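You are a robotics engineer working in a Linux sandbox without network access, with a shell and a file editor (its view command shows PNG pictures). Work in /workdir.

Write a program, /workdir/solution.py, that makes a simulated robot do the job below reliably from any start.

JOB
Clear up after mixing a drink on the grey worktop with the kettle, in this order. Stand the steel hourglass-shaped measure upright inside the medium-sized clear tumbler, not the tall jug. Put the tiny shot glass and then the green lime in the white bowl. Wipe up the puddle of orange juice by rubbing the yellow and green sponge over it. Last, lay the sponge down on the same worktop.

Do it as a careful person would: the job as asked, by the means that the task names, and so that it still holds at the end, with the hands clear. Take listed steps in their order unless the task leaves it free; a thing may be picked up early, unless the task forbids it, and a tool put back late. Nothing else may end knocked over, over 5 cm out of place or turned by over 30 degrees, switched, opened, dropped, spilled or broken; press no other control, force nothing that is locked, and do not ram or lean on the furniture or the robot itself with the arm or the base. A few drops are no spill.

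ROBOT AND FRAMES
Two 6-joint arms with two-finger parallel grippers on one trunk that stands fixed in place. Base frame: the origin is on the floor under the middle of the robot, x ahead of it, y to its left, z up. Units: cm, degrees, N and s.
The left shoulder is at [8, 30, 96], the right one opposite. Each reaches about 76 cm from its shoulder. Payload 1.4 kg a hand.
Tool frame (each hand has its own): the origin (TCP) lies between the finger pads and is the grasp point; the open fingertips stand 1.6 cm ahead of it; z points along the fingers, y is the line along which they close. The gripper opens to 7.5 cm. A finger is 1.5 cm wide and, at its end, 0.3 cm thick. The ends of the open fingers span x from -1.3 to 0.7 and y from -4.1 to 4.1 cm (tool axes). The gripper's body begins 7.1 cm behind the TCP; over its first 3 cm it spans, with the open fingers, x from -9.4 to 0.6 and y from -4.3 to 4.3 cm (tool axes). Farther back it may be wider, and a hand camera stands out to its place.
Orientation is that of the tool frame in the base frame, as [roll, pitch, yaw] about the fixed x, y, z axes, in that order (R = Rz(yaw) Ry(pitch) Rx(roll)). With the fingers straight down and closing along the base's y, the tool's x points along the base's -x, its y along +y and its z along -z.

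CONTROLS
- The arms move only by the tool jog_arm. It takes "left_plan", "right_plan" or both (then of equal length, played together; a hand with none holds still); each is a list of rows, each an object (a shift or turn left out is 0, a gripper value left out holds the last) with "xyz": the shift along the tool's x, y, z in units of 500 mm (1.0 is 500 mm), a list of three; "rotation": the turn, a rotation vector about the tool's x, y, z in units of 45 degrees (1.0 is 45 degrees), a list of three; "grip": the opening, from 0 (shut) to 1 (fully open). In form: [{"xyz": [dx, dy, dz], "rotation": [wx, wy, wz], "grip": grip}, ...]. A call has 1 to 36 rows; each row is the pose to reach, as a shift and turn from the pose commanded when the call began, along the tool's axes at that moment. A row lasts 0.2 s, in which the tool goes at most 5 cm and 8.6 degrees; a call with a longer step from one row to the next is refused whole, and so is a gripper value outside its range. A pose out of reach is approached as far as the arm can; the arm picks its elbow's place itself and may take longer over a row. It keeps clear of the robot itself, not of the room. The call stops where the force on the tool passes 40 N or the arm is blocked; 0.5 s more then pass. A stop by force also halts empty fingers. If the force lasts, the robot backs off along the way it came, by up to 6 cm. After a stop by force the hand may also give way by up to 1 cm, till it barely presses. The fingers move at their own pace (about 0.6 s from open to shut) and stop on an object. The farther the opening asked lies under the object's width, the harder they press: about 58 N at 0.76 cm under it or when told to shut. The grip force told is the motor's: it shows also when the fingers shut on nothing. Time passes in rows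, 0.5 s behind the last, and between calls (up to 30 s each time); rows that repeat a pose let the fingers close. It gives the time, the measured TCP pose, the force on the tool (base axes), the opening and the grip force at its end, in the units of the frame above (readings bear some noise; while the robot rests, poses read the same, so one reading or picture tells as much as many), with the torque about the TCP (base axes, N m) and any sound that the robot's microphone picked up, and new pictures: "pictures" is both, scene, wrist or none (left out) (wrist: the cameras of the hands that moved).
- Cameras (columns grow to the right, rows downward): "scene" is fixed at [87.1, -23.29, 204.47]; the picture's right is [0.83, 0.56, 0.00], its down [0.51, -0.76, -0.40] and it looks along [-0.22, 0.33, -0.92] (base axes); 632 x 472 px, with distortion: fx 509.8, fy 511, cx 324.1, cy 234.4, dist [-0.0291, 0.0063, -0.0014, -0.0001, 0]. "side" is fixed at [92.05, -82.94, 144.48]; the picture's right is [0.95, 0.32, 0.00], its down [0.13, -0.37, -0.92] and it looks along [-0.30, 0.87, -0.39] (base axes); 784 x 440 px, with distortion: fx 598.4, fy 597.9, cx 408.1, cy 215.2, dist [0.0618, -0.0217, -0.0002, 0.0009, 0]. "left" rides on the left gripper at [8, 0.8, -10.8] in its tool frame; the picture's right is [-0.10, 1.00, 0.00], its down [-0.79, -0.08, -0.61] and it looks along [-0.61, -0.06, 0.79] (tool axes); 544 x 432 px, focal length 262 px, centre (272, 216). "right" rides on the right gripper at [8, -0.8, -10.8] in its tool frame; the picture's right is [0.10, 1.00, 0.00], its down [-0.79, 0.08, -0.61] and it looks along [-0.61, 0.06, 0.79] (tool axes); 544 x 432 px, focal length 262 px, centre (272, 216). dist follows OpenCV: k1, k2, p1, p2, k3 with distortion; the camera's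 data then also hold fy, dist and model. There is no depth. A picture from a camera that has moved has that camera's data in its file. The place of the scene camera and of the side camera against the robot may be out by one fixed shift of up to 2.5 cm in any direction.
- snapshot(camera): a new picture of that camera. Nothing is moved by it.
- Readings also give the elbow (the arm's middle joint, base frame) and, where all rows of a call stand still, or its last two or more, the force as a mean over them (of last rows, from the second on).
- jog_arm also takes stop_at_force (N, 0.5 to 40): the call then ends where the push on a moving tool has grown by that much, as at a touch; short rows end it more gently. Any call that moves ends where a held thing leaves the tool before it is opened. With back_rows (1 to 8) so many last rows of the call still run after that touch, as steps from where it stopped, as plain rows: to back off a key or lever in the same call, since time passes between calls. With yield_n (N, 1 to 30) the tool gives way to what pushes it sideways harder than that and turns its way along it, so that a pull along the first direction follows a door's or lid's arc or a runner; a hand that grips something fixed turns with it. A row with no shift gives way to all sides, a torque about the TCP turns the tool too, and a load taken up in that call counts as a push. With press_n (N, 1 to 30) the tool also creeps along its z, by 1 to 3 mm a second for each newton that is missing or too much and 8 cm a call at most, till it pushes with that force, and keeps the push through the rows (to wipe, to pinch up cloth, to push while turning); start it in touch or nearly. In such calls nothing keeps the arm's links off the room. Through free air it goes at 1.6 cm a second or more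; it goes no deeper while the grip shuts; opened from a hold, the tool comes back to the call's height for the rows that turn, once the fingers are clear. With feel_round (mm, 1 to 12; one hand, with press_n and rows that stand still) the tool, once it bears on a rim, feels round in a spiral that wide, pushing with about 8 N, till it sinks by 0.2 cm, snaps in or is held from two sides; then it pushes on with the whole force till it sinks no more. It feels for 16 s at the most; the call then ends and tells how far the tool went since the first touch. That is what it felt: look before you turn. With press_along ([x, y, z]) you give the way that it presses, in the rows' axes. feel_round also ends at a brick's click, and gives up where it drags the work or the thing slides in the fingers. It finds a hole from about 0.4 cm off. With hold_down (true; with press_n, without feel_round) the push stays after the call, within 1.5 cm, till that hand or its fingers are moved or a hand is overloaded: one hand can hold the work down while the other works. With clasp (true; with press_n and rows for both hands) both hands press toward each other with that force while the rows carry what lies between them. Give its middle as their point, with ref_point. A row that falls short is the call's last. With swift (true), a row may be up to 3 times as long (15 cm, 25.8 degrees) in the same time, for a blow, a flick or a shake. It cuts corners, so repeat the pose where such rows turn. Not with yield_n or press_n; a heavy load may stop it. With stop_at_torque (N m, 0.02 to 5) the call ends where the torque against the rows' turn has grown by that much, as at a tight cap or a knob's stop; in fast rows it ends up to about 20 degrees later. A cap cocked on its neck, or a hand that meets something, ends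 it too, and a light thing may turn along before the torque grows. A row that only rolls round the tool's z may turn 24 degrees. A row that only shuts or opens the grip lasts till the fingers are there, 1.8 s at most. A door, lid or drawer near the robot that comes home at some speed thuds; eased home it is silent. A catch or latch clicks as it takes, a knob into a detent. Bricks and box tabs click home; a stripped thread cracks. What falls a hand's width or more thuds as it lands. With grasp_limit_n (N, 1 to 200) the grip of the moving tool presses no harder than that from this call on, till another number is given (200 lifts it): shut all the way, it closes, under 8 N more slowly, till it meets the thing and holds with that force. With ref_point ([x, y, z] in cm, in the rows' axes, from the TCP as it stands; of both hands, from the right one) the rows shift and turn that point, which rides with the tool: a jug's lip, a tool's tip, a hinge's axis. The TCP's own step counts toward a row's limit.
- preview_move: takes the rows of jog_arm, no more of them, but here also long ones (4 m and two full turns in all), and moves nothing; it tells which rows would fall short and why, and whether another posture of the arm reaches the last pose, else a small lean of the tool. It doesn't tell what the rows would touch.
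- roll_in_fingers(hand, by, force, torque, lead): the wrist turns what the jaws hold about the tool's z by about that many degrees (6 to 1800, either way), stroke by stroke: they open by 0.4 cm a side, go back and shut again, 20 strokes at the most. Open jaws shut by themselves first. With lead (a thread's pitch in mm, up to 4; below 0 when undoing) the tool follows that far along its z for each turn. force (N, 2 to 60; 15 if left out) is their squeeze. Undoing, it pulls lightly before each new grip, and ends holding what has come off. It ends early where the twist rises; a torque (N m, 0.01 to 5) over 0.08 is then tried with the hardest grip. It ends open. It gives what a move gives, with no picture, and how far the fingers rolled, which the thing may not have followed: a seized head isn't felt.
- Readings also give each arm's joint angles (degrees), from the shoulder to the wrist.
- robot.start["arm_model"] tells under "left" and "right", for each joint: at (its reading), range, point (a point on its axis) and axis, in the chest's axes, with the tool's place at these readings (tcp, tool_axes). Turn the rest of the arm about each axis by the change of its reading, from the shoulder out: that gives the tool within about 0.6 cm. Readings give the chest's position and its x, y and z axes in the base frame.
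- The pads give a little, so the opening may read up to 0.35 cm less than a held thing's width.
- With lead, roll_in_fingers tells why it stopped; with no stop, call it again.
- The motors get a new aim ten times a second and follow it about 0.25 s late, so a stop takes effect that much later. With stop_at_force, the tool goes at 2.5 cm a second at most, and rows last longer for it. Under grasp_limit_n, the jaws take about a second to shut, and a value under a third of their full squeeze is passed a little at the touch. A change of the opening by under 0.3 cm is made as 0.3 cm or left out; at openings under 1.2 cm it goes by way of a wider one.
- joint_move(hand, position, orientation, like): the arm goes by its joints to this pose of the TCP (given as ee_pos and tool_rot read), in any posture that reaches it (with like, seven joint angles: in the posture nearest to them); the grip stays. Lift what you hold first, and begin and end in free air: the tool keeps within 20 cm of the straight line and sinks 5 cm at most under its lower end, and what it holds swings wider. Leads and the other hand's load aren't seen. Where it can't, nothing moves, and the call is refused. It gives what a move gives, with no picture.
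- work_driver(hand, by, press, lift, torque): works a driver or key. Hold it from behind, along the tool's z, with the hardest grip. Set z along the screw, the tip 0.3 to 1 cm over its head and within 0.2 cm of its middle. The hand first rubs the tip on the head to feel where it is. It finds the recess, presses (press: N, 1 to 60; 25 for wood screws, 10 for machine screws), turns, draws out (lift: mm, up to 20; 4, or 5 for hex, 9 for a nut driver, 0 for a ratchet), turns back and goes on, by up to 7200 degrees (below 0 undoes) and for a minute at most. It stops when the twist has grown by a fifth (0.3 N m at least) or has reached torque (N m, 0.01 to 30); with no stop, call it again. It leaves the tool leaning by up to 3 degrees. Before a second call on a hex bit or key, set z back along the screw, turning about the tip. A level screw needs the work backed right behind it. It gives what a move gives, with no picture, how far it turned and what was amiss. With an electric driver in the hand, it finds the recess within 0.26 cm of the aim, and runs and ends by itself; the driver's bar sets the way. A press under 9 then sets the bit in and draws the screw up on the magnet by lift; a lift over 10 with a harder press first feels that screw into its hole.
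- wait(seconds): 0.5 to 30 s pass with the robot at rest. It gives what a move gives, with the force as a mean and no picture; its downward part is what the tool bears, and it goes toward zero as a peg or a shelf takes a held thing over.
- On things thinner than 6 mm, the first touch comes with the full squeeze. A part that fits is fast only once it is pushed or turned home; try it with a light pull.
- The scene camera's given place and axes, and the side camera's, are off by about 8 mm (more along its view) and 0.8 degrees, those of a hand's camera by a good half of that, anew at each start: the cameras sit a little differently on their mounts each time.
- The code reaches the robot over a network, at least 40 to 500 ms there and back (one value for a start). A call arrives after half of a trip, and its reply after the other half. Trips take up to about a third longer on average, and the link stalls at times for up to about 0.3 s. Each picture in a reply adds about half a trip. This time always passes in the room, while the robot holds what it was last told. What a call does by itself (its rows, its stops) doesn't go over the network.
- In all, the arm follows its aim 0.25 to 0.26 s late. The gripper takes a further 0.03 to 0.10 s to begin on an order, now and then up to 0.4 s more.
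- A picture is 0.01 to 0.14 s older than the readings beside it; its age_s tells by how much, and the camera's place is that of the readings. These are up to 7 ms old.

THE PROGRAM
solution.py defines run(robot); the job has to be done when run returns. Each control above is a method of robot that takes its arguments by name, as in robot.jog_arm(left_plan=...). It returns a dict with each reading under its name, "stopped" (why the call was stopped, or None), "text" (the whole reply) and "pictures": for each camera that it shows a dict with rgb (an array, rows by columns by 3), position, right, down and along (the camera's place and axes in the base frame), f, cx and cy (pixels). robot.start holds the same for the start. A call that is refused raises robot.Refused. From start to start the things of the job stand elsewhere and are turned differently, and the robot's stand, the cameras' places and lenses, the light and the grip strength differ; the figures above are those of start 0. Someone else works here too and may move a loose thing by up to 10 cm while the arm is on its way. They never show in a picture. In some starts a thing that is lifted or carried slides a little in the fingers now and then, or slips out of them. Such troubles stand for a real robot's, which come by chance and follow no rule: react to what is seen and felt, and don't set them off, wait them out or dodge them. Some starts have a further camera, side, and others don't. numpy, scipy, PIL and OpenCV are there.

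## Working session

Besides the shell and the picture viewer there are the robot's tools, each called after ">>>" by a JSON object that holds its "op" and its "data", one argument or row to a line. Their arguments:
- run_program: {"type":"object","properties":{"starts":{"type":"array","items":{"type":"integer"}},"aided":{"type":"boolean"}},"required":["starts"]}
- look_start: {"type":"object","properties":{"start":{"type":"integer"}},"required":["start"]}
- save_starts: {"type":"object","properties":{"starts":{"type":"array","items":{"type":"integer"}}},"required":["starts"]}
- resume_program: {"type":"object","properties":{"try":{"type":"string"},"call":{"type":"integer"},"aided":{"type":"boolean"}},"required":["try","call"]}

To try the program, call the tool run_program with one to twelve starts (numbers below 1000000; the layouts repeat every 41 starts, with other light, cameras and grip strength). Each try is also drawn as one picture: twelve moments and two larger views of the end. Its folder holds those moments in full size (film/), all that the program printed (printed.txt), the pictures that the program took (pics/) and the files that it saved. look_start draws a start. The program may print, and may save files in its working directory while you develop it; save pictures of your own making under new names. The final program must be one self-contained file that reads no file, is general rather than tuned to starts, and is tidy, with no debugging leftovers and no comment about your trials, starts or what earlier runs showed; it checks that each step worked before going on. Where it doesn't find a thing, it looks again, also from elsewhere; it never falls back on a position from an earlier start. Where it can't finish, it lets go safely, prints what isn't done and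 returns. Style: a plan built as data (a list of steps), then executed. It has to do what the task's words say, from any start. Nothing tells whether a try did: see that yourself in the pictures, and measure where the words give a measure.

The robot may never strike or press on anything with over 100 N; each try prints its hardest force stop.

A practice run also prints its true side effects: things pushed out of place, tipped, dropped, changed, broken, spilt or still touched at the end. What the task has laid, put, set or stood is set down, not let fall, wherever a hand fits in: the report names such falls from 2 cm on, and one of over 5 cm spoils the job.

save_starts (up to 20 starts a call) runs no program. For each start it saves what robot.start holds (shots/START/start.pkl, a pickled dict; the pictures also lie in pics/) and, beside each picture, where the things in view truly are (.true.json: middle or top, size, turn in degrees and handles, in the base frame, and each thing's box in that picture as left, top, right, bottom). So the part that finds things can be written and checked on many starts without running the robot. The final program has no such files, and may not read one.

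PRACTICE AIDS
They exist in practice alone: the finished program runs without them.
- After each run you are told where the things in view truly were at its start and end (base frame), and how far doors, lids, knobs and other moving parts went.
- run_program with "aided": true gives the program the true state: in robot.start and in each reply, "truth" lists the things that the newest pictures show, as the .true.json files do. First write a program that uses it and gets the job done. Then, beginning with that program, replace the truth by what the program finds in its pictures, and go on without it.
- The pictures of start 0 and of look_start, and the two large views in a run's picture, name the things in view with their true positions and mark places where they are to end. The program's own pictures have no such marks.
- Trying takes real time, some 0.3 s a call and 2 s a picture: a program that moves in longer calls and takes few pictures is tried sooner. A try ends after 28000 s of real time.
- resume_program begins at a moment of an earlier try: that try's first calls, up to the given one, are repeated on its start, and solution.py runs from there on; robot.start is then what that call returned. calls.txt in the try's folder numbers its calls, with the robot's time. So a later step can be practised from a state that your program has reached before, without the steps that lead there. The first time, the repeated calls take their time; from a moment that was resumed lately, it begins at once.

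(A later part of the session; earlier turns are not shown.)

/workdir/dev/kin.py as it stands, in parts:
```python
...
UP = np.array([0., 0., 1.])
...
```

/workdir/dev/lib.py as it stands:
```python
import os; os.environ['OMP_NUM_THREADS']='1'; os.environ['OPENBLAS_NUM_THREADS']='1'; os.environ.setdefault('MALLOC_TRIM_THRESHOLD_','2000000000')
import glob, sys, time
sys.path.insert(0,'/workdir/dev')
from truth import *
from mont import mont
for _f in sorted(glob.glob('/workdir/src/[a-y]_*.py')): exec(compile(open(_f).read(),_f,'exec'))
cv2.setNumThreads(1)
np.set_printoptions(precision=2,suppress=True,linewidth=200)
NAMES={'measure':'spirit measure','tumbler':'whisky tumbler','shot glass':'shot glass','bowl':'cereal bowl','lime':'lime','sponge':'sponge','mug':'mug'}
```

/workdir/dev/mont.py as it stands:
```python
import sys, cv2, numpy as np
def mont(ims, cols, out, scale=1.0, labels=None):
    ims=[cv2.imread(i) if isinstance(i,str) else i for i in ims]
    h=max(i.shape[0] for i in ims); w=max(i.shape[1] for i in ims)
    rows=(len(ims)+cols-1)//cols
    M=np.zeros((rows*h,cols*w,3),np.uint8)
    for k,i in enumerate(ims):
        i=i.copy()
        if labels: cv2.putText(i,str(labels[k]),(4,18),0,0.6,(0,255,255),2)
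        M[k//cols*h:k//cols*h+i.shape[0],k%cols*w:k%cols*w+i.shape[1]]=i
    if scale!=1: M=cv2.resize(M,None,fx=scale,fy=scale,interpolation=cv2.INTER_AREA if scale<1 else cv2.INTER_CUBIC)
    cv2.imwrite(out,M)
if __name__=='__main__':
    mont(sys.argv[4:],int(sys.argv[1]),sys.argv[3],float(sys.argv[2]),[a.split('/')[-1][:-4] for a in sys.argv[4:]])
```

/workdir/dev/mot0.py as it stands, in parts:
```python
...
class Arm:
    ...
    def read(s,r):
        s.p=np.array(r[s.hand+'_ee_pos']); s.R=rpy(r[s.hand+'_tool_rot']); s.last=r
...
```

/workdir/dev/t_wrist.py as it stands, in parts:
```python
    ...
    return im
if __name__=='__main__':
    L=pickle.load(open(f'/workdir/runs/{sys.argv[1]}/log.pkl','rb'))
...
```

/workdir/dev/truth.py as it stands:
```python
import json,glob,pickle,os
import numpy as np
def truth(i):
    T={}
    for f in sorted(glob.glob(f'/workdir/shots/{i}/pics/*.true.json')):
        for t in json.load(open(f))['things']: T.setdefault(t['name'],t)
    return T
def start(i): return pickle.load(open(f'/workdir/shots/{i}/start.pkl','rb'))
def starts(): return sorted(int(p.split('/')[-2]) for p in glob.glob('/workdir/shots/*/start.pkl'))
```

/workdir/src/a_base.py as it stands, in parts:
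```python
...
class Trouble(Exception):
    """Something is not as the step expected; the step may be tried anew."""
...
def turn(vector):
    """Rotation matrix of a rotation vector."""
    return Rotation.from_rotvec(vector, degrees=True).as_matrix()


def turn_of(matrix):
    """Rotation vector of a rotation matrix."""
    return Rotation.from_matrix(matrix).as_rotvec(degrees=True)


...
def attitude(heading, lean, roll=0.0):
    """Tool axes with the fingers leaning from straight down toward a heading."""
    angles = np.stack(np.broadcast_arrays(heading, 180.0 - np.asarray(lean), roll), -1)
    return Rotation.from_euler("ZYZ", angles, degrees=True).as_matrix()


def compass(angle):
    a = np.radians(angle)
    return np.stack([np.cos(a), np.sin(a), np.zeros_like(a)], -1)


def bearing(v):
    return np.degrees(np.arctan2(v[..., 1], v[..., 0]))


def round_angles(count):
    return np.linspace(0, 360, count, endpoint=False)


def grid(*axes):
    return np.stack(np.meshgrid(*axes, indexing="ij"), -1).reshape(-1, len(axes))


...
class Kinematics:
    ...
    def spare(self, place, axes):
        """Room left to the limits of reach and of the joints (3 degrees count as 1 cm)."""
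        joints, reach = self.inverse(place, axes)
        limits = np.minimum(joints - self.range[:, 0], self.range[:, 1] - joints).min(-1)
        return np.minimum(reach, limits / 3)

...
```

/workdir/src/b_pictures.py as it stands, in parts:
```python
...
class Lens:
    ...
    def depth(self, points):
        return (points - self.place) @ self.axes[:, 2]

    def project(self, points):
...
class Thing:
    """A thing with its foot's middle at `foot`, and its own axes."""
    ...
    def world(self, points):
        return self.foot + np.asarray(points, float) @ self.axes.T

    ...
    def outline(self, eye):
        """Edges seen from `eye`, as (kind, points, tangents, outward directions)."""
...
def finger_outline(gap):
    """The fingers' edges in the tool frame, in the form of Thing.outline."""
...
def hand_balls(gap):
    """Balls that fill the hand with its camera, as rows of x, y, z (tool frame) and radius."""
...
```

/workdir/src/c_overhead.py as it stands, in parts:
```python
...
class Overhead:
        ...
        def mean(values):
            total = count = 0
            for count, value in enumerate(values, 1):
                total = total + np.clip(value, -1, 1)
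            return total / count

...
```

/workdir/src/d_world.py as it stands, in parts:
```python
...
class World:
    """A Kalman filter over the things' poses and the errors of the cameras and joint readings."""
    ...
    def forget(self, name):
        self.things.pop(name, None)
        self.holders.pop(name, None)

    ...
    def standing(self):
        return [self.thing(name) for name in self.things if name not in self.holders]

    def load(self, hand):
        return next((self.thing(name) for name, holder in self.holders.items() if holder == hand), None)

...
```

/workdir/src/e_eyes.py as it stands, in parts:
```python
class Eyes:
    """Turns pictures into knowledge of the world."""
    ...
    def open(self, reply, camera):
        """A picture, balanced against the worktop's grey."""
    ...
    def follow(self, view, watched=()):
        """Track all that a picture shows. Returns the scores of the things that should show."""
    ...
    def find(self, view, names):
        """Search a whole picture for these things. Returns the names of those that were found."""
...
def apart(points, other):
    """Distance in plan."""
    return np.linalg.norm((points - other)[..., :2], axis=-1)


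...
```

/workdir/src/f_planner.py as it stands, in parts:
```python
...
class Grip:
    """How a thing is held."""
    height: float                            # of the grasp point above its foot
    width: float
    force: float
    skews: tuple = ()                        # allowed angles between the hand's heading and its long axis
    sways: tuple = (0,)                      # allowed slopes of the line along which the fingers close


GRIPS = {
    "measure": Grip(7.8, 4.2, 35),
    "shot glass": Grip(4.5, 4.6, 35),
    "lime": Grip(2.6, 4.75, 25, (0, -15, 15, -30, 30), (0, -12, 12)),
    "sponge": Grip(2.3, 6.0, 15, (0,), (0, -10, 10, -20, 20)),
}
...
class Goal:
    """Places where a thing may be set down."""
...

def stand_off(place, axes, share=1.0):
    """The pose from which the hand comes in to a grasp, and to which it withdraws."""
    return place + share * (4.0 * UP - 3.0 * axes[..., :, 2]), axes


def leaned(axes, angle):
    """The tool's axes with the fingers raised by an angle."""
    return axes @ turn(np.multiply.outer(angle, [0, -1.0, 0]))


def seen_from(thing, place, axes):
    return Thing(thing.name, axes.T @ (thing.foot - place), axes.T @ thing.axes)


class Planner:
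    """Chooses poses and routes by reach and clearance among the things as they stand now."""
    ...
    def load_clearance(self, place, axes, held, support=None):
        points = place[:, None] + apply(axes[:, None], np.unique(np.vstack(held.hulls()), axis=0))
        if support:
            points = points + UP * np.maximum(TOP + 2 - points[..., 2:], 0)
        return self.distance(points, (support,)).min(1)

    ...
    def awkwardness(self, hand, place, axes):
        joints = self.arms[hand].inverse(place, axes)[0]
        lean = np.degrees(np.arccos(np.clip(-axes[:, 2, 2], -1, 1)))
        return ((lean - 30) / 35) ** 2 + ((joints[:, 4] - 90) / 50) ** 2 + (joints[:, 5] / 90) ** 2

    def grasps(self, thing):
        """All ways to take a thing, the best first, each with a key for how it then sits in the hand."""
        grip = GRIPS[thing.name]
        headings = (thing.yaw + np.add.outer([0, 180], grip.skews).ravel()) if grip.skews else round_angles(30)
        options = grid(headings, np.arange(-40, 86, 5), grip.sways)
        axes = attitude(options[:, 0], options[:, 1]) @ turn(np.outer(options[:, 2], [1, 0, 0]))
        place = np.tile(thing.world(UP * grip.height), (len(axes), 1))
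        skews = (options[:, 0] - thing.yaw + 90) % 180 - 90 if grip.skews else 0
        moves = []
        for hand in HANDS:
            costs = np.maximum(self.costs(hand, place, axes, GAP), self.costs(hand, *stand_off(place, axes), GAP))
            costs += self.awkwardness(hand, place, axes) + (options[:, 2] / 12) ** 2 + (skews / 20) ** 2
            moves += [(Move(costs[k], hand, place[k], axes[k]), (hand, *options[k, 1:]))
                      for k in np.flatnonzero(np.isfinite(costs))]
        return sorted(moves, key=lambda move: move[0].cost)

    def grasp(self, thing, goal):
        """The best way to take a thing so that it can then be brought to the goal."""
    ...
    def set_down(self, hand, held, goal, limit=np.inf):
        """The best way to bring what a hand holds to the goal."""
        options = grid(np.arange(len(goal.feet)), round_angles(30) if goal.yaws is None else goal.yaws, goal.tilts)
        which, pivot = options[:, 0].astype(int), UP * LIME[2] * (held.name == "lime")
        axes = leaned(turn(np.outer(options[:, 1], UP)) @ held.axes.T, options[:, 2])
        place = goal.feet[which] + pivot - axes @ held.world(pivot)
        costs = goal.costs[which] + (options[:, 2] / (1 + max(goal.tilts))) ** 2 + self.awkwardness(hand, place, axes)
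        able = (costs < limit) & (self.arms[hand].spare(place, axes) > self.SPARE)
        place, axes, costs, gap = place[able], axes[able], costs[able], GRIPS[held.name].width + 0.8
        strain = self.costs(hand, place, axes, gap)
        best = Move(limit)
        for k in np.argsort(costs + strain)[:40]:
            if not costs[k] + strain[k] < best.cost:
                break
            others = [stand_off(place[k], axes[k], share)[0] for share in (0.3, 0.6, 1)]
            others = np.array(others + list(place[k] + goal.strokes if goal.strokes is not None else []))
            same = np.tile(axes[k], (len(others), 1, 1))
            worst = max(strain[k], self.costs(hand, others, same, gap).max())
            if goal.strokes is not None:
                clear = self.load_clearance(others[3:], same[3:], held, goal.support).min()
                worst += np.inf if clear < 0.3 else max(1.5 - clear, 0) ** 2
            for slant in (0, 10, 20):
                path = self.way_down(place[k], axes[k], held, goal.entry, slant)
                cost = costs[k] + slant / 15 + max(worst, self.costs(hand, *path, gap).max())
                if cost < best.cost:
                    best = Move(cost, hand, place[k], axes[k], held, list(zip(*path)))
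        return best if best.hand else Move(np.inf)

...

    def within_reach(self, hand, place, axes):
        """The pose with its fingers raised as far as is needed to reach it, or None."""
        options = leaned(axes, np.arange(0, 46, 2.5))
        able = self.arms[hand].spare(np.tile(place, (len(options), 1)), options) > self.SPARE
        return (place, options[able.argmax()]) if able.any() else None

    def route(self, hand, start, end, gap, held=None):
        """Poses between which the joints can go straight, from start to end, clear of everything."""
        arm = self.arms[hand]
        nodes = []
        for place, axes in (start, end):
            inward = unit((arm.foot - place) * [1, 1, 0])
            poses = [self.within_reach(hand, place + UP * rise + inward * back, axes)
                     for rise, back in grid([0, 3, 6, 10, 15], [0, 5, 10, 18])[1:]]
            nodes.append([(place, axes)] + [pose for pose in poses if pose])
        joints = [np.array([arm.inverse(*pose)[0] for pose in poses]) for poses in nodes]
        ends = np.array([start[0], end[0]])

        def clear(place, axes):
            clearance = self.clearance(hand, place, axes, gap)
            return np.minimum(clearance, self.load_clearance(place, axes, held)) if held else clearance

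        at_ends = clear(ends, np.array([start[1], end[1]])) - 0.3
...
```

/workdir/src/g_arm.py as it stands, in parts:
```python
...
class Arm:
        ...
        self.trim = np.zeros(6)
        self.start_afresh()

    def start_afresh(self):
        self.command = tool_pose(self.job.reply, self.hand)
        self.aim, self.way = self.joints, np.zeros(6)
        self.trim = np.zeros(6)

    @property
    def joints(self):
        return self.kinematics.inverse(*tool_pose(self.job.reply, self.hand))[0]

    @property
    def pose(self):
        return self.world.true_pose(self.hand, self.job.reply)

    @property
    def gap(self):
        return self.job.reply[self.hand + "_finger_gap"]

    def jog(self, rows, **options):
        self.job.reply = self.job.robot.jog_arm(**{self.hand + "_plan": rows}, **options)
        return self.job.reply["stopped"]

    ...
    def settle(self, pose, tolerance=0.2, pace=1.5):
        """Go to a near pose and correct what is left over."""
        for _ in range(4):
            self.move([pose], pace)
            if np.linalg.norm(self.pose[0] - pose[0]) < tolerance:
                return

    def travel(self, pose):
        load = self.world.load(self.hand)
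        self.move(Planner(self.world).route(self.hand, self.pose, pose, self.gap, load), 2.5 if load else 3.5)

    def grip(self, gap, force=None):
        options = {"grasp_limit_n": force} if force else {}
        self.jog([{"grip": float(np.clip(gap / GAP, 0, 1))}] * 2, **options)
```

```bash
cd /workdir/src; cat > h_job.py <<'E'
# -------------------------------------------------------------------------------------------- goals

def in_tumbler(job):
    tumbler, (floor, _) = job.world.thing("tumbler"), HOLLOWS["tumbler"][0]
    return Goal(tumbler.world([UP * floor]), np.zeros(1), TOP + tumbler.height + 1.8, (0, -4, 4), "tumbler")


def at_side_of_bowl(job):
    """On the bowl's floor, far from the robot, so that there is room for the lime."""
    bowl, angles = job.world.thing("bowl"), round_angles(8)
    feet = bowl.foot + UP * HOLLOWS["bowl"][0][0] + 1.2 * compass(angles)
    return Goal(feet, 0.5 - 0.5 * np.cos(np.radians(angles)), TOP + bowl.height + 2.0, (0, -4, 4), "bowl")


def low_in_bowl(job):
    """Wherever the lime lies in the bowl beside the shot glass; the lower, the better."""
    bowl, glass = job.world.thing("bowl"), job.world.thing("shot glass")
    columns = bowl.foot + grid(np.arange(-4, 4.1, 0.8), np.arange(-4, 4.1, 0.8), [0])
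    middles = columns[apart(columns, bowl.foot) < 4.3, None] + np.outer(np.arange(3.3, 9, 0.1), UP)
    fits = np.minimum(bowl.distance(middles) - 0.1, glass.distance(middles) - 0.3) > LIME[2]
    lowest = np.array([column[fit.argmax()] for column, fit in zip(middles, fits) if fit.any()])
    feet = np.vstack([lowest + UP * (lift - LIME[2]) for lift in (0.0, 0.8, 1.6)])
    costs = 1.5 * (feet[:, 2] - feet[:, 2].min())
    return Goal(feet, costs, TOP + bowl.height + 2.5, (0, -15, 15, -30, 30), "bowl")


def on_puddle(job):
    puddle = job.world.thing("puddle")
    shifts = np.vstack([np.zeros(3), 1.5 * compass(round_angles(6))])
    return Goal(puddle.foot + shifts, np.linalg.norm(shifts, axis=1), TOP + 3.0, strokes=2.5 * compass(round_angles(12)))


def free_spots(job, name, near):
    """Bare places in the front part of the worktop, the nearer to a point the better."""
    worktop, room = job.world.thing("worktop"), 7.5 if name == "sponge" else 5.5
    feet = worktop.world(grid(np.arange(room - 0.5, 20, 3), np.arange(room + 1 - WORKTOP[1], -12, 3), [0]))
    clear = np.min([apart(feet, thing.foot) - 5 if thing.name == "puddle" else thing.distance(feet + 3 * UP)
                    for thing in job.world.standing() if thing.name not in ("worktop", name)], axis=0)
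    costs = np.where(clear > room, apart(feet, near) / 12 + np.maximum(room + 3 - clear, 0) / 2, np.inf)
    best = np.argsort(costs)[:min(np.isfinite(costs).sum(), 30)]
    return Goal(feet[best], costs[best], TOP + 3.0)


def on_worktop(job):
    return free_spots(job, "sponge", job.sponge_home)


# ---------------------------------------------------------------------------------------------- job

class Job:
    """The skills that the steps are made of."""

    PARKS = {"left": ([20, 30, 112], 0), "right": ([20, -40, 112], -25)}
    LOOSE = ("measure", "tumbler", "shot glass", "bowl", "lime", "sponge")
    ALL = LOOSE + ("puddle", "kettle", "mug")

    def __init__(self, robot):
        self.robot, self.reply = robot, robot.start
        self.world = World(robot.start)
        self.eyes = Eyes(self.world)
        self.arms = {hand: Arm(self, hand) for hand in HANDS}
        self.sponge_home = None

    def view(self, camera):
        self.reply = self.robot.snapshot(camera=camera)
        return self.eyes.open(self.reply, camera)

    def park_pose(self, hand):
        place, heading = self.PARKS[hand]
        return np.array(place, float), attitude(heading, 25)

    def park(self, *hands):
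        for hand in hands:
            if np.linalg.norm(self.arms[hand].pose[0] - self.park_pose(hand)[0]) > 4:
                self.arms[hand].travel(self.park_pose(hand))

    def get_ready(self):
        """Lift both hands clear, find everything and let each arm learn its errors."""
        planner = Planner(self.world)
        for hand, arm in self.arms.items():
            place, axes = arm.pose
            rise = [planner.within_reach(hand, place + UP * z, axes) for z in np.arange(2, 105 - place[2], 3)]
            arm.move([pose for pose in rise if pose] + [self.park_pose(hand)], gap=GAP)
        self.eyes.find(self.view("scene"), self.ALL)
        self.sponge_home = self.world.thing("sponge").foot
        middle = np.mean([self.world.thing(name).foot for name in self.LOOSE], axis=0)
        for hand, arm in self.arms.items():
            for pose in self.viewpoints(hand, middle):
                arm.travel(pose)
                self.eyes.follow(self.view(hand))
            self.park(hand)

    def viewpoints(self, hand, target):
        """High poses from which a hand's camera sees what is around a point."""
        foot = self.world.kinematics[hand].foot * [1, 1, 0]
        toward = np.sign(foot[1])
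        for distance, swing, roll in ((32, 0, 0), (42, -12 * toward, 20 * toward)):
            place = foot + distance * compass(bearing(target - foot) + swing) + 111 * UP
            lean = np.degrees(np.arctan2(apart(place, target) + 13, 26)) - 20
            yield Planner(self.world).within_reach(hand, place, attitude(bearing(target - place), lean, roll))

    def look(self, hand, *watched):
        """Look from a hand and from above; make sure that the watched things are where they are thought."""
        close = self.eyes.follow(self.view(hand), watched)
        scene = self.view("scene")
        above = self.eyes.follow(scene, watched)
        lost = [name for name in self.LOOSE if above.get(name, 1) < World.SEEN[name] and close.get(name, 0) < 0.5]
        if lost:
            self.eyes.find(scene, lost)
        for name in watched:
            if name in lost or max(close.get(name, 0), above.get(name, 0) - 0.2) < World.SEEN[name]:
                raise Trouble(f"the {name} is not where it was")

    def survey(self):
        self.park(*(hand for hand in HANDS if not self.world.load(hand)))
        scene = self.view("scene")
        scores = self.eyes.follow(scene, self.LOOSE)
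        self.eyes.find(scene, [name for name in self.LOOSE if name not in self.world.holders
                               and (name not in self.world.things or scores.get(name, 1) < World.SEEN[name] + 0.15)])

    def fetch(self, name, goal):
        """Take a thing in a way that suits the goal, by way of another spot if need be. Returns the arm."""
        if name in self.world.holders:
            return self.arms[self.world.holders[name]]
        move = Planner(self.world, name).grasp(self.world.thing(name), goal(self))
        if move.cost > 12:
            stopover = self.stopover(name, goal, move.cost)
            if stopover:
                self.set_down(self.take(name, stopover[0]), lambda job: stopover[1])
                move = Planner(self.world, name).grasp(self.world.thing(name), goal(self))
        if not move.hand:
            raise Trouble(f"the {name} cannot be reached")
        return self.take(name, move)

    def stopover(self, name, goal, limit):
        """A grasp and a spot where a thing can be put down and taken anew for the goal, or None."""
        planner, thing = Planner(self.world, name), self.world.thing(name)
        spots = free_spots(self, name, self.world.thing("worktop").world([8, 0, 0]) * [1, 0, 1])
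        best = None
        for foot in spots.feet[::3]:
            radials = [bearing(foot - arm.foot) for arm in planner.arms.values()]
            for yaw in radials if GRIPS[name].skews else [0.0]:
                via = Goal(foot[None], np.zeros(1), spots.entry, (0, -15, 15, -30, 30) if name == "lime" else (0,),
                           yaws=yaw + np.add.outer([0, 180], [0, -12, 12]).ravel() if GRIPS[name].skews else None)
                first = planner.grasp(thing, via)
                if first.cost < limit:
                    cost = first.cost + planner.grasp(Thing(name, foot, turn(UP * yaw)), goal(self)).cost
                    if cost < limit:
                        best, limit = (first, via), cost
            if limit < 10:
                break
        return best

    def take(self, name, move):
        arm, grip = self.arms[move.hand], GRIPS[name]
        self.park(*(hand for hand in HANDS if hand != move.hand))

        def grasp_pose():
            thing = self.world.thing(name)
            axes = thing.axes @ move.held.axes.T
            place = thing.foot - axes @ move.held.foot
            if np.linalg.norm(place - move.place) > 2.0:
                raise Trouble(f"the {name} has been moved")
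            return place, axes

        arm.travel(stand_off(move.place, move.axes))
        self.look(move.hand, name)
        arm.settle(stand_off(*grasp_pose(), 0.5), 0.3)
        self.look(move.hand, name)
        arm.settle(grasp_pose())
        held = seen_from(self.world.thing(name), *arm.pose)
        arm.grip(0, grip.force)
        if not grip.width * 0.6 < arm.gap < grip.width + 0.9:
            raise Trouble(f"the fingers did not close on the {name}")
        held.foot[1] -= held.world(UP * grip.height)[1]
        self.world.put(held, 0.3, move.hand)
        place, axes = arm.pose
        arm.move([(place + UP, axes), stand_off(place, axes)], 1.5)
        self.look(move.hand)
        return arm

    def bring(self, arm, goal, *watched):
        """Carry a load to just above its goal. Returns the tool's pose for setting it down."""
        move = None
        for stage in (0, 0, 4):
            plan = Planner(self.world).set_down(arm.hand, self.world.load(arm.hand), goal(self))
            if not plan.hand:
                raise Trouble("the load cannot be brought there")
            if move is None:
                arm.travel(plan.path[0])
            else:
                arm.move(plan.path[:stage + 1], 1.5)
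                arm.settle(plan.path[stage])
            move = plan
            self.look(arm.hand, *watched)
        return Planner(self.world).set_down(arm.hand, self.world.load(arm.hand), goal(self))

    def set_down(self, arm, goal):
        support = goal(self).support
        move = self.bring(arm, goal, *[support] * (support != "worktop"))
        arm.settle(move.path[-2])
        arm.follow([move.path[-1]], 0.7, learn=False)
        held, (place, axes) = self.world.load(arm.hand), arm.pose
        arm.grip(GRIPS[held.name].width + 0.8)
        foot = move.place + move.axes @ held.foot
        foot[:2] = (place + axes @ held.foot)[:2]
        self.world.put(Thing(held.name, foot, turn(UP * bearing(axes @ held.axes[:, 0]))), 0.4)
        arm.move([stand_off(place, axes, 0.45)], 1.0)
        arm.move([stand_off(place, axes)], 1.5, gap=GAP)
        self.look(arm.hand)

    def carry(self, name, goal):
        self.set_down(self.fetch(name, goal), goal)

    def wipe(self, name, goal):
        arm = self.fetch(name, goal)
        move = self.bring(arm, goal)
        arm.settle(move.path[-1])
        circle = [(move.place + stroke, move.axes) for stroke in goal(self).strokes]
        arm.follow(circle * 2 + [move.path[-1]], 1.3, learn=False, press_n=6, press_along=list(move.axes.T @ -UP))
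        arm.start_afresh()
        arm.move([(move.place + 5 * UP, move.axes)], 1.5)
        self.look(arm.hand)
        self.world.forget("puddle")


def run(robot):
    job = Job(robot)
    job.get_ready()
    for action, name, goal in ((Job.carry, "measure", in_tumbler), (Job.carry, "shot glass", at_side_of_bowl),
                               (Job.carry, "lime", low_in_bowl), (Job.wipe, "sponge", on_puddle), (Job.carry, "sponge", on_worktop)):
        for attempt in range(2):
            try:
                action(job, name, goal)
                break
            except Trouble as trouble:
                print("TROUBLE", trouble)
                return
    job.survey()
E
cd ../dev; python3 - <<'E'
import pickle
L=pickle.load(open('/workdir/runs/004_start7/log.pkl','rb'))
print(L[-2]['r'].keys())
E
cat > t_plan.py <<'E'
from lib import *
class FakeJob: pass
def world_from_truth(i):
    r=start(i); T=truth(i); W=World(r); E=Eyes(W); v=E.open(r,'scene'); E.find(v,Job.ALL)
    m=np.array(T['mug']['centre'][:2])
    off=np.r_[np.array(T['cereal bowl']['centre'][:2])-W.thing('bowl').foot[:2],0]
    for n in list(W.things):
        t=W.thing(n); t.foot=t.foot+off
        if n in NAMES and NAMES[n] in T and n!='mug': t.foot=np.r_[T[NAMES[n]]['centre'][:2],TOP]
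        if n=='mug': t.axes=turn(UP*-160)
        if n=='sponge': t.axes=turn(UP*T['sponge']['yaw'])
        W.things[n]=t; W.state[W.slots[n]]=0
    J=Job.__new__(Job); J.world=W; J.sponge_home=W.thing('sponge').foot
    return J
def lean(a): return np.degrees(np.arccos(-a[2,2]))
def sim(J,name,goal,out):
    W=J.world; t0=time.time()
    def do(move,g):
        P=Planner(W); park=J.park_pose(move.hand)
        try:
            P.route(move.hand,park,stand_off(move.place,move.axes),GAP)
            P=Planner(W,name); d=P.set_down(move.hand,move.held,g)
            P.route(move.hand,stand_off(move.place,move.axes),d.path[0],GRIPS[name].width,move.held)
            W.put(Thing(name,d.place+d.axes@move.held.foot,turn(UP*bearing(d.axes@move.held.axes[:,0]))),0.1)
            Planner(W).route(move.hand,stand_off(d.place,d.axes),park,GAP)
        except Trouble as e: out.append('NOROUTE'); return
        out.append(f'{name[:3]} {move.hand[0]}{lean(move.axes):.0f}/{lean(d.path[0][1]):.0f} {move.cost:.1f}'+(f' z{W.thing(name).foot[2]-TOP:.1f}' if name=='lime' else ''))
    move=Planner(W,name).grasp(W.thing(name),goal(J))
    if move.cost>12:
        s=J.stopover(name,goal,move.cost)
        if s:
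            out.append(f'R({move.cost:.0f})'); do(*s); move=Planner(W,name).grasp(W.thing(name),goal(J))
    if not move.hand: out.append(name[:3]+' FAIL')
    else: do(move,goal(J))
    out.append(f'[{time.time()-t0:.0f}s] |')
if __name__=='__main__':
  for i in [int(a) for a in sys.argv[1:]] or starts():
    J=world_from_truth(i); out=[]
    for name,goal in (("measure", in_tumbler), ("shot glass", at_side_of_bowl),("lime", low_in_bowl), ("sponge", on_puddle)): sim(J,name,goal,out)
    print(i,' '.join(out),flush=True)
E
export MALLOC_TRIM_THRESHOLD_=2000000000 MALLOC_MMAP_THRESHOLD_=2000000000; timeout 500 python3 t_plan.py 7 25 3 2
```

```text
dict_keys(['stopped', 'text', 'taken', 'truth', 'pictures'])Traceback (most recent call last):
  File "/workdir/dev/t_plan.py", line 38, in <module>
    J=world_from_truth(i); out=[]
  File "/workdir/dev/t_plan.py", line 11, in world_from_truth
    if n=='sponge': t.axes=turn(UP*T['sponge']['yaw'])
                                   ~~~~~~~~~~~^^^^^^^
KeyError: 'yaw'
```

```bash
cd /workdir/dev; python3 - <<'E'
from truth import *
T=truth(7); print(T['sponge'],T['lime'])
p='/workdir/src/h_job.py'; s=open(p).read()
s=s.replace('''    def view(self, camera):
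        self.reply = self.robot.snapshot(camera=camera)
        return self.eyes.open(self.reply, camera)
''','''    def view(self, camera):
        self.arms[camera if camera in HANDS else "left"].jog(
            [{"xyz": [0, 0, 0]}], pictures="wrist" if camera in HANDS else "scene")
        return self.eyes.open(self.reply, camera)
''')
open(p,'w').write(s)
E
sed -i "/T\['sponge'\]\['yaw'\]/d" t_plan.py
export MALLOC_TRIM_THRESHOLD_=2000000000 MALLOC_MMAP_THRESHOLD_=2000000000; timeout 500 python3 t_plan.py 7 25 3 2
```

```text
{'name': 'sponge', 'centre': [44.3, -12.0, 92.6], 'corners': [[47.5, -7.6, 91.3], [39.1, -10.8, 91.3], [41.1, -16.4, 92.7], [49.5, -13.2, 93.9]], 'top_z': 94.2} {'name': 'lime', 'centre': [36.8, 18.5, 93.4], 'corners': [[34.8, 20.4, 93.6], [34.5, 17.1, 92.9], [38.8, 16.6, 93.1], [39.2, 19.7, 93.0]], 'top_z': 95.7, 'box': [0, 317, 20, 381]}
7 mea l35/35 1.1 [1s] | sho FAIL [0s] | lim l40/65 2.9 z1.3 [6s] | spo r40/40 1.4 [0s] |
25 mea l45/45 1.4 [1s] | sho r50/50 0.7 [1s] | lim r45/40 4.1 z2.9 [2s] | spo r25/25 2.7 [0s] |
3 mea l30/30 0.9 [1s] | sho l55/65 2.7 [1s] | lim r40/40 2.6 z3.5 [2s] | spo r35/35 1.7 [1s] |
2 mea l40/40 1.2 [1s] | sho r60/60 3.3 [1s] | lim r50/35 5.7 z2.9 [1s] | spo r25/25 2.5 [1s] |
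```

```bash
cd /workdir/dev; export MALLOC_TRIM_THRESHOLD_=2000000000 MALLOC_MMAP_THRESHOLD_=2000000000; python3 - <<'E'
from t_plan import *
J=world_from_truth(7); W=J.world; out=[]
sim(J,'measure',in_tumbler,out)
for t in W.standing(): print(t.name,t.foot,round(t.yaw))
P=Planner(W,'shot glass')
g=P.grasps(W.thing('shot glass')); print(len(g),[(round(m.cost,1),k,round(bearing(m.axes[:,2]))) for m,k in g[:8]])
print(free_spots(J,'shot glass',np.array([44,0,91.])))
E
```

```text
worktop [34.36 55.89 91.  ] 0
puddle [46.06  3.89 91.  ] 0
lime [36.8 18.5 91. ] 171
sponge [ 44.3 -12.   91. ] -159
bowl [60.5 -4.7 91. ] 0
kettle [71.24 40.82 91.  ] -90
mug [49.72 43.63 91.  ] -160
tumbler [51.7 19.4 91. ] 0
shot glass [60.7 17.6 91. ] 0
measure [51.7 19.4 92.5] -12
0 []
Goal(feet=array([[42.59, 29.57, 91.  ],
       [39.59, 29.54, 91.  ],
       [45.59, 29.59, 91.  ],
       [39.56, 32.54, 91.  ],
       [42.61, 26.57, 91.  ],
       [45.56, 32.59, 91.  ],
       [42.56, 32.57, 91.  ],
       [48.59, 29.62, 91.  ],
       [51.56, 32.64, 91.  ],
       [48.56, 32.62, 91.  ],
       [39.61, 26.54, 91.  ],
       [51.59, 29.64, 91.  ],
       [45.61, 26.59, 91.  ],
       [39.54, 35.54, 91.  ]]), costs=array([2.47, 2.49, 2.62, 2.82, 2.83, 3.02, 3.13, 3.25, 3.42, 3.42, 3.43, 3.52, 3.62, 4.39]), entry=94.0, tilts=(0,), support='worktop', yaws=None, strokes=None)
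```

```bash
cd /workdir/dev; export MALLOC_TRIM_THRESHOLD_=2000000000 MALLOC_MMAP_THRESHOLD_=2000000000; python3 - <<'E'
from t_plan import *
J=world_from_truth(7); W=J.world; out=[]
sim(J,'measure',in_tumbler,out)
P=Planner(W,'shot glass'); p=W.thing('shot glass').world(UP*4.5); K=W.kinematics['left']
for h in range(-72,49,12):
    row=[]
    for L in range(25,70,5):
        R=attitude(h,L); b=hand_balls(7.5); pts=p+b[:,:3]@R.T
        D={n:t.distance(pts)-b[:,3] for n,t in P.things.items()}; n=min(D,key=lambda n:D[n].min())
        row.append(f"{K.spare(p,R):4.1f}/{K.spare(*stand_off(p,R)):4.1f} {D[n].min():4.1f}{n[:1]}{D[n].argmin():2d}")
    print(f'{h:3d}',' |'.join(row))
print(len(b))
E
```

```text
-72 -4.6/-7.3 -0.8t22 |-3.6/-6.2 -1.1t22 |-2.6/-5.1 -1.1t22 |-1.5/-4.0 -0.9t22 |-0.5/-2.8 -0.8t22 | 0.6/-1.7 -0.7t22 | 1.7/-0.5 -0.7t22 | 2.8/ 0.7 -0.7t28 | 4.0/ 2.0 -0.9w42
-60 -3.6/-6.1 -0.3t22 |-2.2/-4.6 -0.6t22 |-0.8/-3.0 -1.0t22 | 0.7/-1.5 -1.1t22 | 2.1/ 0.1 -0.7t22 | 3.6/ 1.8 -0.8m28 | 5.1/ 3.4 -0.9m28 | 6.6/ 5.2 -1.3t34 | 8.2/ 6.9 -1.9t34
-48 -2.7/-5.1  0.5t22 |-1.0/-3.2  0.1t22 | 0.7/-1.3 -0.3t22 | 2.5/ 0.6 -0.5t22 | 4.2/ 2.6 -0.8t22 | 6.0/ 4.5 -1.2m34 | 7.7/ 6.5 -1.7m34 | 9.5/ 8.5 -2.0m34 |11.1/10.5 -2.0m34
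-36 -2.1/-4.4  1.3t42 |-0.2/-2.2  0.8t42 | 1.8/-0.1  0.3t28 | 3.8/ 2.1 -0.3t28 | 5.7/ 4.3 -0.8t28 | 7.7/ 6.5 -1.4m34 | 9.6/ 8.7 -2.2m34 |11.4/10.9 -2.9m34 |13.2/13.0 -3.2m34
-24 -1.7/-3.9  0.6t42 | 0.3/-1.6 -0.2t42 | 2.4/ 0.7 -0.6t42 | 4.5/ 3.0 -0.2t42 | 6.6/ 5.3 -0.7t41 | 8.7/ 7.7 -1.3t41 |10.7/10.0 -2.0m34 |12.6/12.3 -2.7m34 |14.4/14.5 -3.1m34
-12 -1.6/-3.8  0.0m42 | 0.5/-1.5 -0.6t42 | 2.6/ 0.9 -1.1t42 | 4.8/ 3.3 -1.1m41 | 6.9/ 5.7 -0.5t42 | 9.0/ 8.0 -1.0t41 |11.0/10.4 -1.6m40 |13.0/12.7 -1.6m34 |14.8/14.9 -1.9t35
  0 -1.7/-4.0  0.5m42 | 0.3/-1.7 -0.3t42 | 2.4/ 0.6 -0.7t42 | 4.5/ 2.9 -0.4m41 | 6.5/ 5.2 -0.7t41 | 8.6/ 7.6 -1.6t41 |10.6/ 9.9 -1.9m35 |12.5/12.1 -2.6m35 |14.3/14.3 -2.9m35
 12 -2.2/-4.4  1.1t42 |-0.2/-2.3  0.7t42 | 1.7/-0.2  0.4t29 | 3.6/ 1.9 -0.2t29 | 5.6/ 4.1 -0.7m35 | 7.5/ 6.3 -1.4m35 | 9.4/ 8.5 -2.2m35 |11.2/10.6 -2.9m35 |13.0/12.7 -3.2m35
 24 -2.8/-5.2  0.6t23 |-1.1/-3.4  0.3t23 | 0.6/-1.5 -0.1t23 | 2.3/ 0.4 -0.4t23 | 4.0/ 2.3 -0.7t23 | 5.7/ 4.2 -1.2m35 | 7.5/ 6.2 -1.8m35 | 9.2/ 8.1 -2.1m35 |10.8/10.1 -2.2m35
 36 -3.7/-6.2 -0.2t23 |-2.3/-4.8 -0.5t23 |-1.0/-3.3 -0.8t23 | 0.4/-1.7 -1.1t23 | 1.8/-0.2 -0.8t23 | 3.3/ 1.4 -0.9m29 | 4.7/ 3.0 -1.0m29 | 6.2/ 4.7 -1.4t35 | 7.7/ 6.4 -1.9t35
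 48 -4.8/-7.5 -0.7t23 |-3.8/-6.4 -1.0t23 |-2.8/-5.4 -1.1t23 |-1.8/-4.3 -0.8t23 |-0.8/-3.2 -0.7t23 | 0.2/-2.1 -0.6t23 | 1.2/-1.0 -0.6t23 | 2.3/ 0.1 -0.6t29 | 3.4/ 1.3 -0.9w42
43
```

```bash
cd /workdir/src; python3 - <<'E'
p='f_planner.py'; s=open(p).read()
s=s.replace('''    height: float                            # of the grasp point above its foot
''','''    heights: tuple                           # of the grasp point above its foot, the safest first
''')
s=s.replace('''close


GRIPS''','''close

    @property
    def opening(self):
        return min(self.width + 2.2, GAP)


GRIPS''')
s=s.replace('Grip(7.8,','Grip((7.8, 8.4),').replace('Grip(4.5,','Grip((4.5, 5.4),').replace('Grip(2.6,','Grip((2.6, 3.3),').replace('Grip(2.3,','Grip((2.3,),')
a=s.index('def stand_off'); b=s.index('def leaned')
s=s[:a]+s[b:]
s=s.replace('''        options = grid(headings, np.arange(-40, 86, 5), grip.sways)
''','''        options = grid(headings, np.arange(-40, 86, 5), grip.sways, grip.heights)
''').replace('''        place = np.tile(thing.world(UP * grip.height), (len(axes), 1))
''','''        place = thing.world(np.outer(options[:, 3], UP))
''').replace('''            costs = np.maximum(self.costs(hand, place, axes, GAP), self.costs(hand, *stand_off(place, axes), GAP))
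            costs += self.awkwardness(hand, place, axes) + (options[:, 2] / 12) ** 2 + (skews / 20) ** 2
''','''            costs = np.maximum(self.costs(hand, place, axes, grip.opening),
                               self.costs(hand, *self.stand_off(hand, place, axes), grip.opening))
            costs += self.awkwardness(hand, place, axes) + (options[:, 2] / 12) ** 2 + (skews / 20) ** 2
            costs += 1.5 * (options[:, 3] - grip.heights[0])
''')
a=s.index('            others = [stand_off'); b=s.index('            for slant in')
s=s[:a]+'''            way_out = self.stand_off(hand, place[k], axes[k], np.array([0.3, 0.6, 1]))
            worst = max(strain[k], self.costs(hand, *way_out, gap).max())
            if goal.strokes is not None:
                strokes = place[k] + goal.strokes, np.tile(axes[k], (len(goal.strokes), 1, 1))
                clear = self.load_clearance(*strokes, held, goal.support).min()
                worst = max(worst, self.costs(hand, *strokes, gap).max()) + (np.inf if clear < 0.3 else max(1.5 - clear, 0) ** 2)
'''+s[b:]
a=s.index('    def within_reach'); b=s.index('    def route')
s=s[:a]+'''    def within_reach(self, hand, place, axes, most=45):
        """The poses with their fingers raised, by `most` at most, as far as is needed to reach them."""
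        angles = np.arange(0, most + 1, 2.5)
        able = self.arms[hand].spare(place[..., None, :], leaned(axes[..., None, :, :], angles)) > self.SPARE + 0.4
        return place, leaned(axes, np.where(able.any(-1), angles[able.argmax(-1)], most))

    def stand_off(self, hand, place, axes, share=1.0):
        """The pose from which the hand comes in to a grasp and to which it withdraws, or a share of the way."""
        shift = 4.0 * UP - 3.0 * axes[..., :, 2]
        far = self.within_reach(hand, place + shift, axes, 12.5)[1]
        raised = np.degrees(np.arcsin(-(far[..., :, 2] * axes[..., :, 0]).sum(-1)))
        return place + np.asarray(share)[..., None] * shift, leaned(axes, raised * share)

'''+s[b:]
s=s.replace('''            nodes.append([(place, axes)] + [pose for pose in poses if pose])''','''            nodes.append([(place, axes)] + [pose for pose in poses if arm.spare(*pose) > self.SPARE])''')
open(p,'w').write(s)

p='h_job.py'; s=open(p).read()
s=s.replace('''arm.move([pose for pose in rise if pose] + [self''','''arm.move(rise + [self''')
s=s.replace('''arm.travel(stand_off(move.place, move.axes))''','''arm.travel(arm.stand_off(move.place, move.axes), grip.opening)''')
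s=s.replace('''arm.settle(stand_off(''','''arm.settle(arm.stand_off(''')
s=s.replace('''        held.foot[1] -= held.world(UP * grip.height)[1]''','''        held.foot[1] -= held.world(UP * grip.heights[0])[1]''')
s=s.replace('''arm.move([(place + UP, axes), stand_off(place, axes)], 1.5)''','''arm.move([arm.stand_off(place, axes, share) for share in (0.3, 0.6, 1.0)], 1.5)''')
s=s.replace('''arm.move([stand_off(place, axes, 0.45)], 1.0)
        arm.move([stand_off(place, axes)], 1.5, gap=GAP)''','''arm.move([arm.stand_off(place, axes, share) for share in (0.2, 0.4, 0.7, 1.0)], 1.0)''')
s=s.replace("arm.move([arm.stand_off(place, axes, share) for share in (0.2, 0.4, 0.7, 1.0)], 1.0)","arm.move([arm.stand_off(place, axes, share) for share in (0.2, 0.4, 0.7, 1.0)], 1.0)")
open(p,'w').write(s)
p='g_arm.py'; s=open(p).read()
a=s.index('    def travel'); b=s.index('    def grip')
s=s[:a]+'''    def stand_off(self, place, axes, share=1.0):
        return Planner(self.world).stand_off(self.hand, place, axes, share)

    def travel(self, pose, gap=None):
        load = self.world.load(self.hand)
        route = Planner(self.world).route(self.hand, self.pose, pose, max(self.gap, gap or 0), load)
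        self.move(route, 2.5 if load else 3.5, gap=gap)

'''+s[b:]
open(p,'w').write(s)
E
cd ../dev; sed -i 's/stand_off(move/P.stand_off(move.hand,move/g; s/,stand_off(d.place/,P.stand_off(move.hand,d.place/; s/move.axes),GAP)/move.axes),GRIPS[name].opening)/; s/park,GAP)/park,GRIPS[name].width+.8)/' t_plan.py
export MALLOC_TRIM_THRESHOLD_=2000000000 MALLOC_MMAP_THRESHOLD_=2000000000; (timeout 570 python3 t_plan.py $(seq 0 19) > /tmp/p1.txt 2>&1 &  timeout 570 python3 t_plan.py 20 $(seq 22 39) > /tmp/p2.txt 2>&1; wait); cat /tmp/p1.txt /tmp/p2.txt
```

```text
0 mea l65/75 3.8 [1s] | sho FAIL [1s] | lim r50/75 8.0 z2.9 [31s] | spo r51/51 5.2 [1s] |
1 mea l35/35 1.1 [1s] | sho l50/50 2.2 [1s] | lim l35/45 3.0 z2.7 [3s] | spo l35/35 1.5 [1s] |
2 mea l40/40 1.2 [1s] | sho r60/60 3.3 [1s] | lim r45/30 5.2 z2.9 [2s] | spo r25/25 2.5 [1s] |
3 mea l30/30 0.9 [1s] | sho l55/65 2.6 [2s] | lim r40/40 2.6 z3.5 [3s] | spo r35/35 1.7 [1s] |
4 mea l35/35 1.1 [1s] | sho l55/65 2.1 [1s] | lim r40/40 2.3 z2.7 [3s] | spo l35/35 1.6 [1s] |
5 mea FAIL [2s] | sho l65/79 10.7 [1s] | lim l45/75 9.2 z6.7 [2s] | spo r50/50 2.2 [1s] |
6 mea l45/45 1.4 [1s] | sho r45/45 0.4 [1s] | lim r45/30 4.2 z2.9 [3s] | spo r35/35 1.5 [1s] |
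7 mea l35/35 1.1 [1s] | sho l45/59 7.4 [1s] | lim l35/65 4.8 z3.1 [6s] | spo r40/40 1.4 [1s] |
8 mea r75/85 5.4 [2s] | sho r55/55 1.5 [1s] | lim r40/40 3.9 z2.7 [5s] | spo r40/40 1.4 [1s] |
9 mea l75/89 7.9 [2s] | sho r65/75 7.0 [2s] | lim l50/65 5.3 z4.4 [4s] | spo l50/50 1.7 [1s] |
10 mea l40/40 1.2 [1s] | sho l60/74 5.5 [1s] | lim r32/32 4.6 z2.7 [6s] | spo l50/50 2.2 [1s] |
11 mea l50/60 2.4 [1s] | sho r55/55 1.1 [2s] | lim l35/50 3.8 z2.8 [4s] | spo r35/35 1.5 [1s] |
12 mea l40/40 1.2 [1s] | sho r55/55 1.4 [1s] | lim r30/30 2.0 z2.8 [3s] | spo l50/50 2.2 [1s] |
13 mea l65/75 4.1 [1s] | sho r45/45 0.4 [1s] | lim r30/30 1.7 z2.7 [2s] | spo r20/20 4.4 [1s] |
14 mea l45/45 1.4 [1s] | sho l50/60 1.6 [2s] | lim l45/45 2.6 z2.7 [3s] | spo l35/35 2.3 [1s] |
15 mea l50/50 1.7 [1s] | sho r45/45 0.4 [1s] | lim r45/30 4.0 z2.9 [3s] | spo r30/30 2.2 [1s] |
16 mea l80/90 7.8 [1s] | sho l65/79 10.6 [1s] | lim l55/70 8.3 z6.5 [5s] | spo r45/45 1.8 [1s] |
17 mea l60/60 2.6 [1s] | sho r45/45 0.4 [1s] | lim r30/30 1.5 z2.7 [2s] | spo r30/30 1.8 [1s] |
18 mea l60/60 2.6 [1s] | sho r55/65 3.6 [1s] | lim r51/76 9.0 z3.6 [5s] | spo r40/40 1.4 [1s] |
19 mea l65/75 3.8 [1s] | sho r50/50 0.9 [1s] | lim r30/30 2.6 z2.8 [3s] | spo r35/35 1.5 [1s] |
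20 mea l45/45 1.4 [1s] | sho r50/50 0.7 [1s] | lim r35/35 2.1 z2.7 [2s] | spo r25/25 3.3 [3s] |
22 mea l40/40 1.3 [1s] | sho l55/65 3.7 [2s] | lim l45/55 3.5 z2.7 [3s] | spo r35/35 1.7 [1s] |
23 mea l55/65 2.9 [1s] | sho r45/45 0.4 [1s] | lim l45/60 4.8 z4.4 [4s] | spo l51/51 3.8 [1s] |
24 mea l55/65 2.9 [1s] | sho r55/55 1.1 [1s] | lim r40/40 2.5 z2.7 [3s] | spo r35/35 1.5 [1s] |
25 mea l45/45 1.4 [1s] | sho r50/50 0.7 [1s] | lim r35/35 3.5 z2.7 [3s] | spo r25/25 2.7 [1s] |
26 mea l50/60 2.5 [1s] | sho r45/45 0.4 [1s] | lim r45/30 1.9 z2.9 [2s] | spo r40/40 1.4 [1s] |
27 mea l55/55 2.2 [1s] | sho r45/45 0.4 [1s] | lim r30/30 1.5 z2.8 [1s] | spo l45/45 2.5 [1s] |
28 mea l55/65 2.9 [1s] | sho r45/45 0.6 [1s] | lim r50/35 3.4 z2.8 [4s] | spo l45/45 1.4 [1s] |
29 mea l50/60 2.5 [1s] | sho r55/55 1.1 [1s] | lim l45/55 3.2 z2.7 [3s] | spo r40/40 1.5 [1s] |
30 mea l65/75 3.8 [2s] | sho r55/55 1.2 [1s] | lim r35/45 4.7 z2.8 [6s] | spo r30/30 2.2 [1s] |
31 mea l55/65 2.9 [1s] | sho l50/60 1.6 [2s] | lim r40/40 2.8 z3.5 [3s] | spo r50/50 2.4 [2s] |
32 mea l65/75 3.8 [1s] | sho r45/45 0.5 [1s] | lim r30/30 2.3 z2.8 [2s] | spo r35/35 1.6 [1s] |
33 mea l30/30 1.0 [1s] | sho l55/65 2.3 [2s] | lim r45/45 3.5 z2.7 [4s] | spo r35/35 1.9 [2s] |
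34 mea l75/89 7.9 [2s] | sho r50/50 1.1 [2s] | lim r40/40 2.1 z2.7 [2s] | spo r46/46 5.5 [2s] |
35 mea l65/75 3.9 [2s] | sho r45/45 0.5 [1s] | lim r45/30 2.6 z2.9 [3s] | spo r35/35 1.7 [1s] |
36 mea l55/65 2.9 [2s] | sho r55/55 1.3 [2s] | lim r40/40 3.2 z2.7 [5s] | spo r35/35 1.7 [1s] |
37 mea l70/80 4.8 [1s] | sho r55/55 1.7 [1s] | lim r40/40 2.3 z2.8 [2s] | spo r35/35 1.6 [1s] |
38 mea l40/40 1.3 [1s] | sho l55/69 3.3 [1s] | lim r35/35 3.3 z2.8 [5s] | spo r40/40 1.4 [1s] |
39 mea l40/40 1.2 [1s] | sho l55/65 2.0 [1s] | lim r40/40 2.2 z2.7 [2s] | spo r30/30 2.0 [1s] |
```

```bash
cd /workdir; cat > dev/z_debug.py <<'E'


# ---- development harness
import os, pickle, time, traceback
_LOG = []; _N = [0]; _REC = []
def _log(*a): _LOG.append(' '.join(str(x) for x in a))
def _draw(W, v):
    im = np.ascontiguousarray(v.reply['pictures'][v.camera]['rgb'][..., ::-1]).copy()
    for n in list(W.things) + ['fingers']:
        if n in ('kettle', 'mug'): continue
        inh = n == 'fingers' or n in W.holders
        if inh and (v.camera == 'scene' or W.holders.get(n, v.camera) != v.camera): continue
        lens = W.lens(v, in_hand=inh)
        E = finger_outline(v.reply[v.camera + '_finger_gap']) if n == 'fingers' else W.thing(n).outline(lens.place)
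        P = np.vstack([e[1] for e in E])
        for p in lens.project(P[lens.depth(P) > 2])[::(2 if v.camera == 'scene' else 1)]:
            cv2.circle(im, tuple(int(x) for x in np.round(p * 8)), 5, (0, 0, 255), -1, cv2.LINE_AA, 3)
    return im
def _f(x): return '[' + ' '.join(f'{v:.1f}' for v in np.ravel(x)) + ']'
_follow, _find, _arm_follow, _run = Eyes.follow, Eyes.find, Arm.follow, run
def _shot(self, view, what):
    _N[0] += 1; os.makedirs('ov', exist_ok=True)
    cv2.imwrite(f'ov/{_N[0]:03d}_{view.camera}.jpg', _draw(self.world, view))
    W = self.world
    extra = '' if view.camera == 'scene' else ' J' + _f(W.state[W.slots[view.camera, 'joints']]) + ' P' + _f(W.state[W.slots[view.camera, 'play']])
    if W.load(view.camera): extra += ' held ' + _f(W.load(view.camera).foot) + _f(W.load(view.camera).axes[:, 2] * 57.3)
    _log(f'  #{_N[0]} {view.camera}', what, extra)
def _follow2(self, view, *a, **k):
    s = _follow(self, view, *a, **k); _shot(self, view, ' '.join(f'{n[:3]}{v * 100:.0f}' for n, v in s.items())); return s
def _find2(self, view, names, *a, **k):
    s = _find(self, view, names, *a, **k)
    if names: _shot(self, view, f'FIND {list(names)} -> ' + ' '.join(n[:3] + _f(self.world.thing(n).foot) for n in s))
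    return s
def _arm_follow2(self, poses, *a, **k):
    s = _arm_follow(self, poses, *a, **k); p, R = self.pose; r = self.job.reply
    _log(f"{len(_REC):3d} t{r['time']:.0f} {self.hand[0]} to", _f(poses[-1][0]), f'L{np.degrees(np.arccos(-R[2, 2])):.0f} err', _f((p - poses[-1][0]) * 10), 'mm', _f(turn_of(R @ poses[-1][1].T)), 'F', _f(r[self.hand + '_force']), 'gap', self.gap, s or '')
    return s
Eyes.follow, Eyes.find, Arm.follow = _follow2, _find2, _arm_follow2
def _wrap(name):
    f = getattr(Job, name)
    def g(self, *a, **k):
        _log('==', name, *[x if isinstance(x, str) else '' for x in a]); return f(self, *a, **k)
    setattr(Job, name, g)
for _n in ('take', 'set_down', 'wipe', 'survey', 'stopover', 'recover'):
    if hasattr(Job, _n): _wrap(_n)
_tinit = Trouble.__init__
def _tinit2(self, *a): _log('!! TROUBLE', *a); _tinit(self, *a)
Trouble.__init__ = _tinit2
class _Spy:
    def __init__(s, robot): s.robot, s.start, s.Refused = robot, robot.start, robot.Refused
    def __getattr__(s, n):
        def call(**k):
            r = getattr(s.robot, n)(**k); _REC.append((n, k, r))
            plan = k.get('left_plan') or k.get('right_plan') or [{}]
            if 'xyz' not in plan[0]: _log(f'{len(_REC):3d} grip', k.get('grasp_limit_n', ''), plan[0], 'gaps', r['left_finger_gap'], r['right_finger_gap'], r['left_grasp_force'], r['right_grasp_force'], r['stopped'] or '')
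            for line in r.get('text', '').split('\n'):
                if 'sound' in line.lower() or 'heard' in line.lower(): _log('   SOUND', line[:150])
            return r
        return call
def run(robot):
    try: _run(_Spy(robot))
    except Exception: _log(traceback.format_exc()); print('CRASH', traceback.format_exc()[-300:])
    finally:
        open('log.txt', 'w').write('\n'.join(_LOG) + '\n')
        for _, _, r in _REC:
            for p in (r.get('pictures') or {}).values(): p['rgb'] = cv2.imencode('.png', p['rgb'])[1]
        pickle.dump((robot.start, _REC), open('rec.pkl', 'wb'))
E
cat > build.sh <<'E'
#!/bin/bash
cd /workdir; cat src/[a-y]_*.py > solution.py; [ "$1" = final ] || cat dev/z_debug.py >> solution.py; python3 -m py_compile solution.py && rm -rf __pycache__; wc -l solution.py
E
chmod +x build.sh; ./build.sh; df -h /workdir | tail -1
```

```text
1547 solution.py
/dev/vda        252G  1.9G   80G   3% /
```

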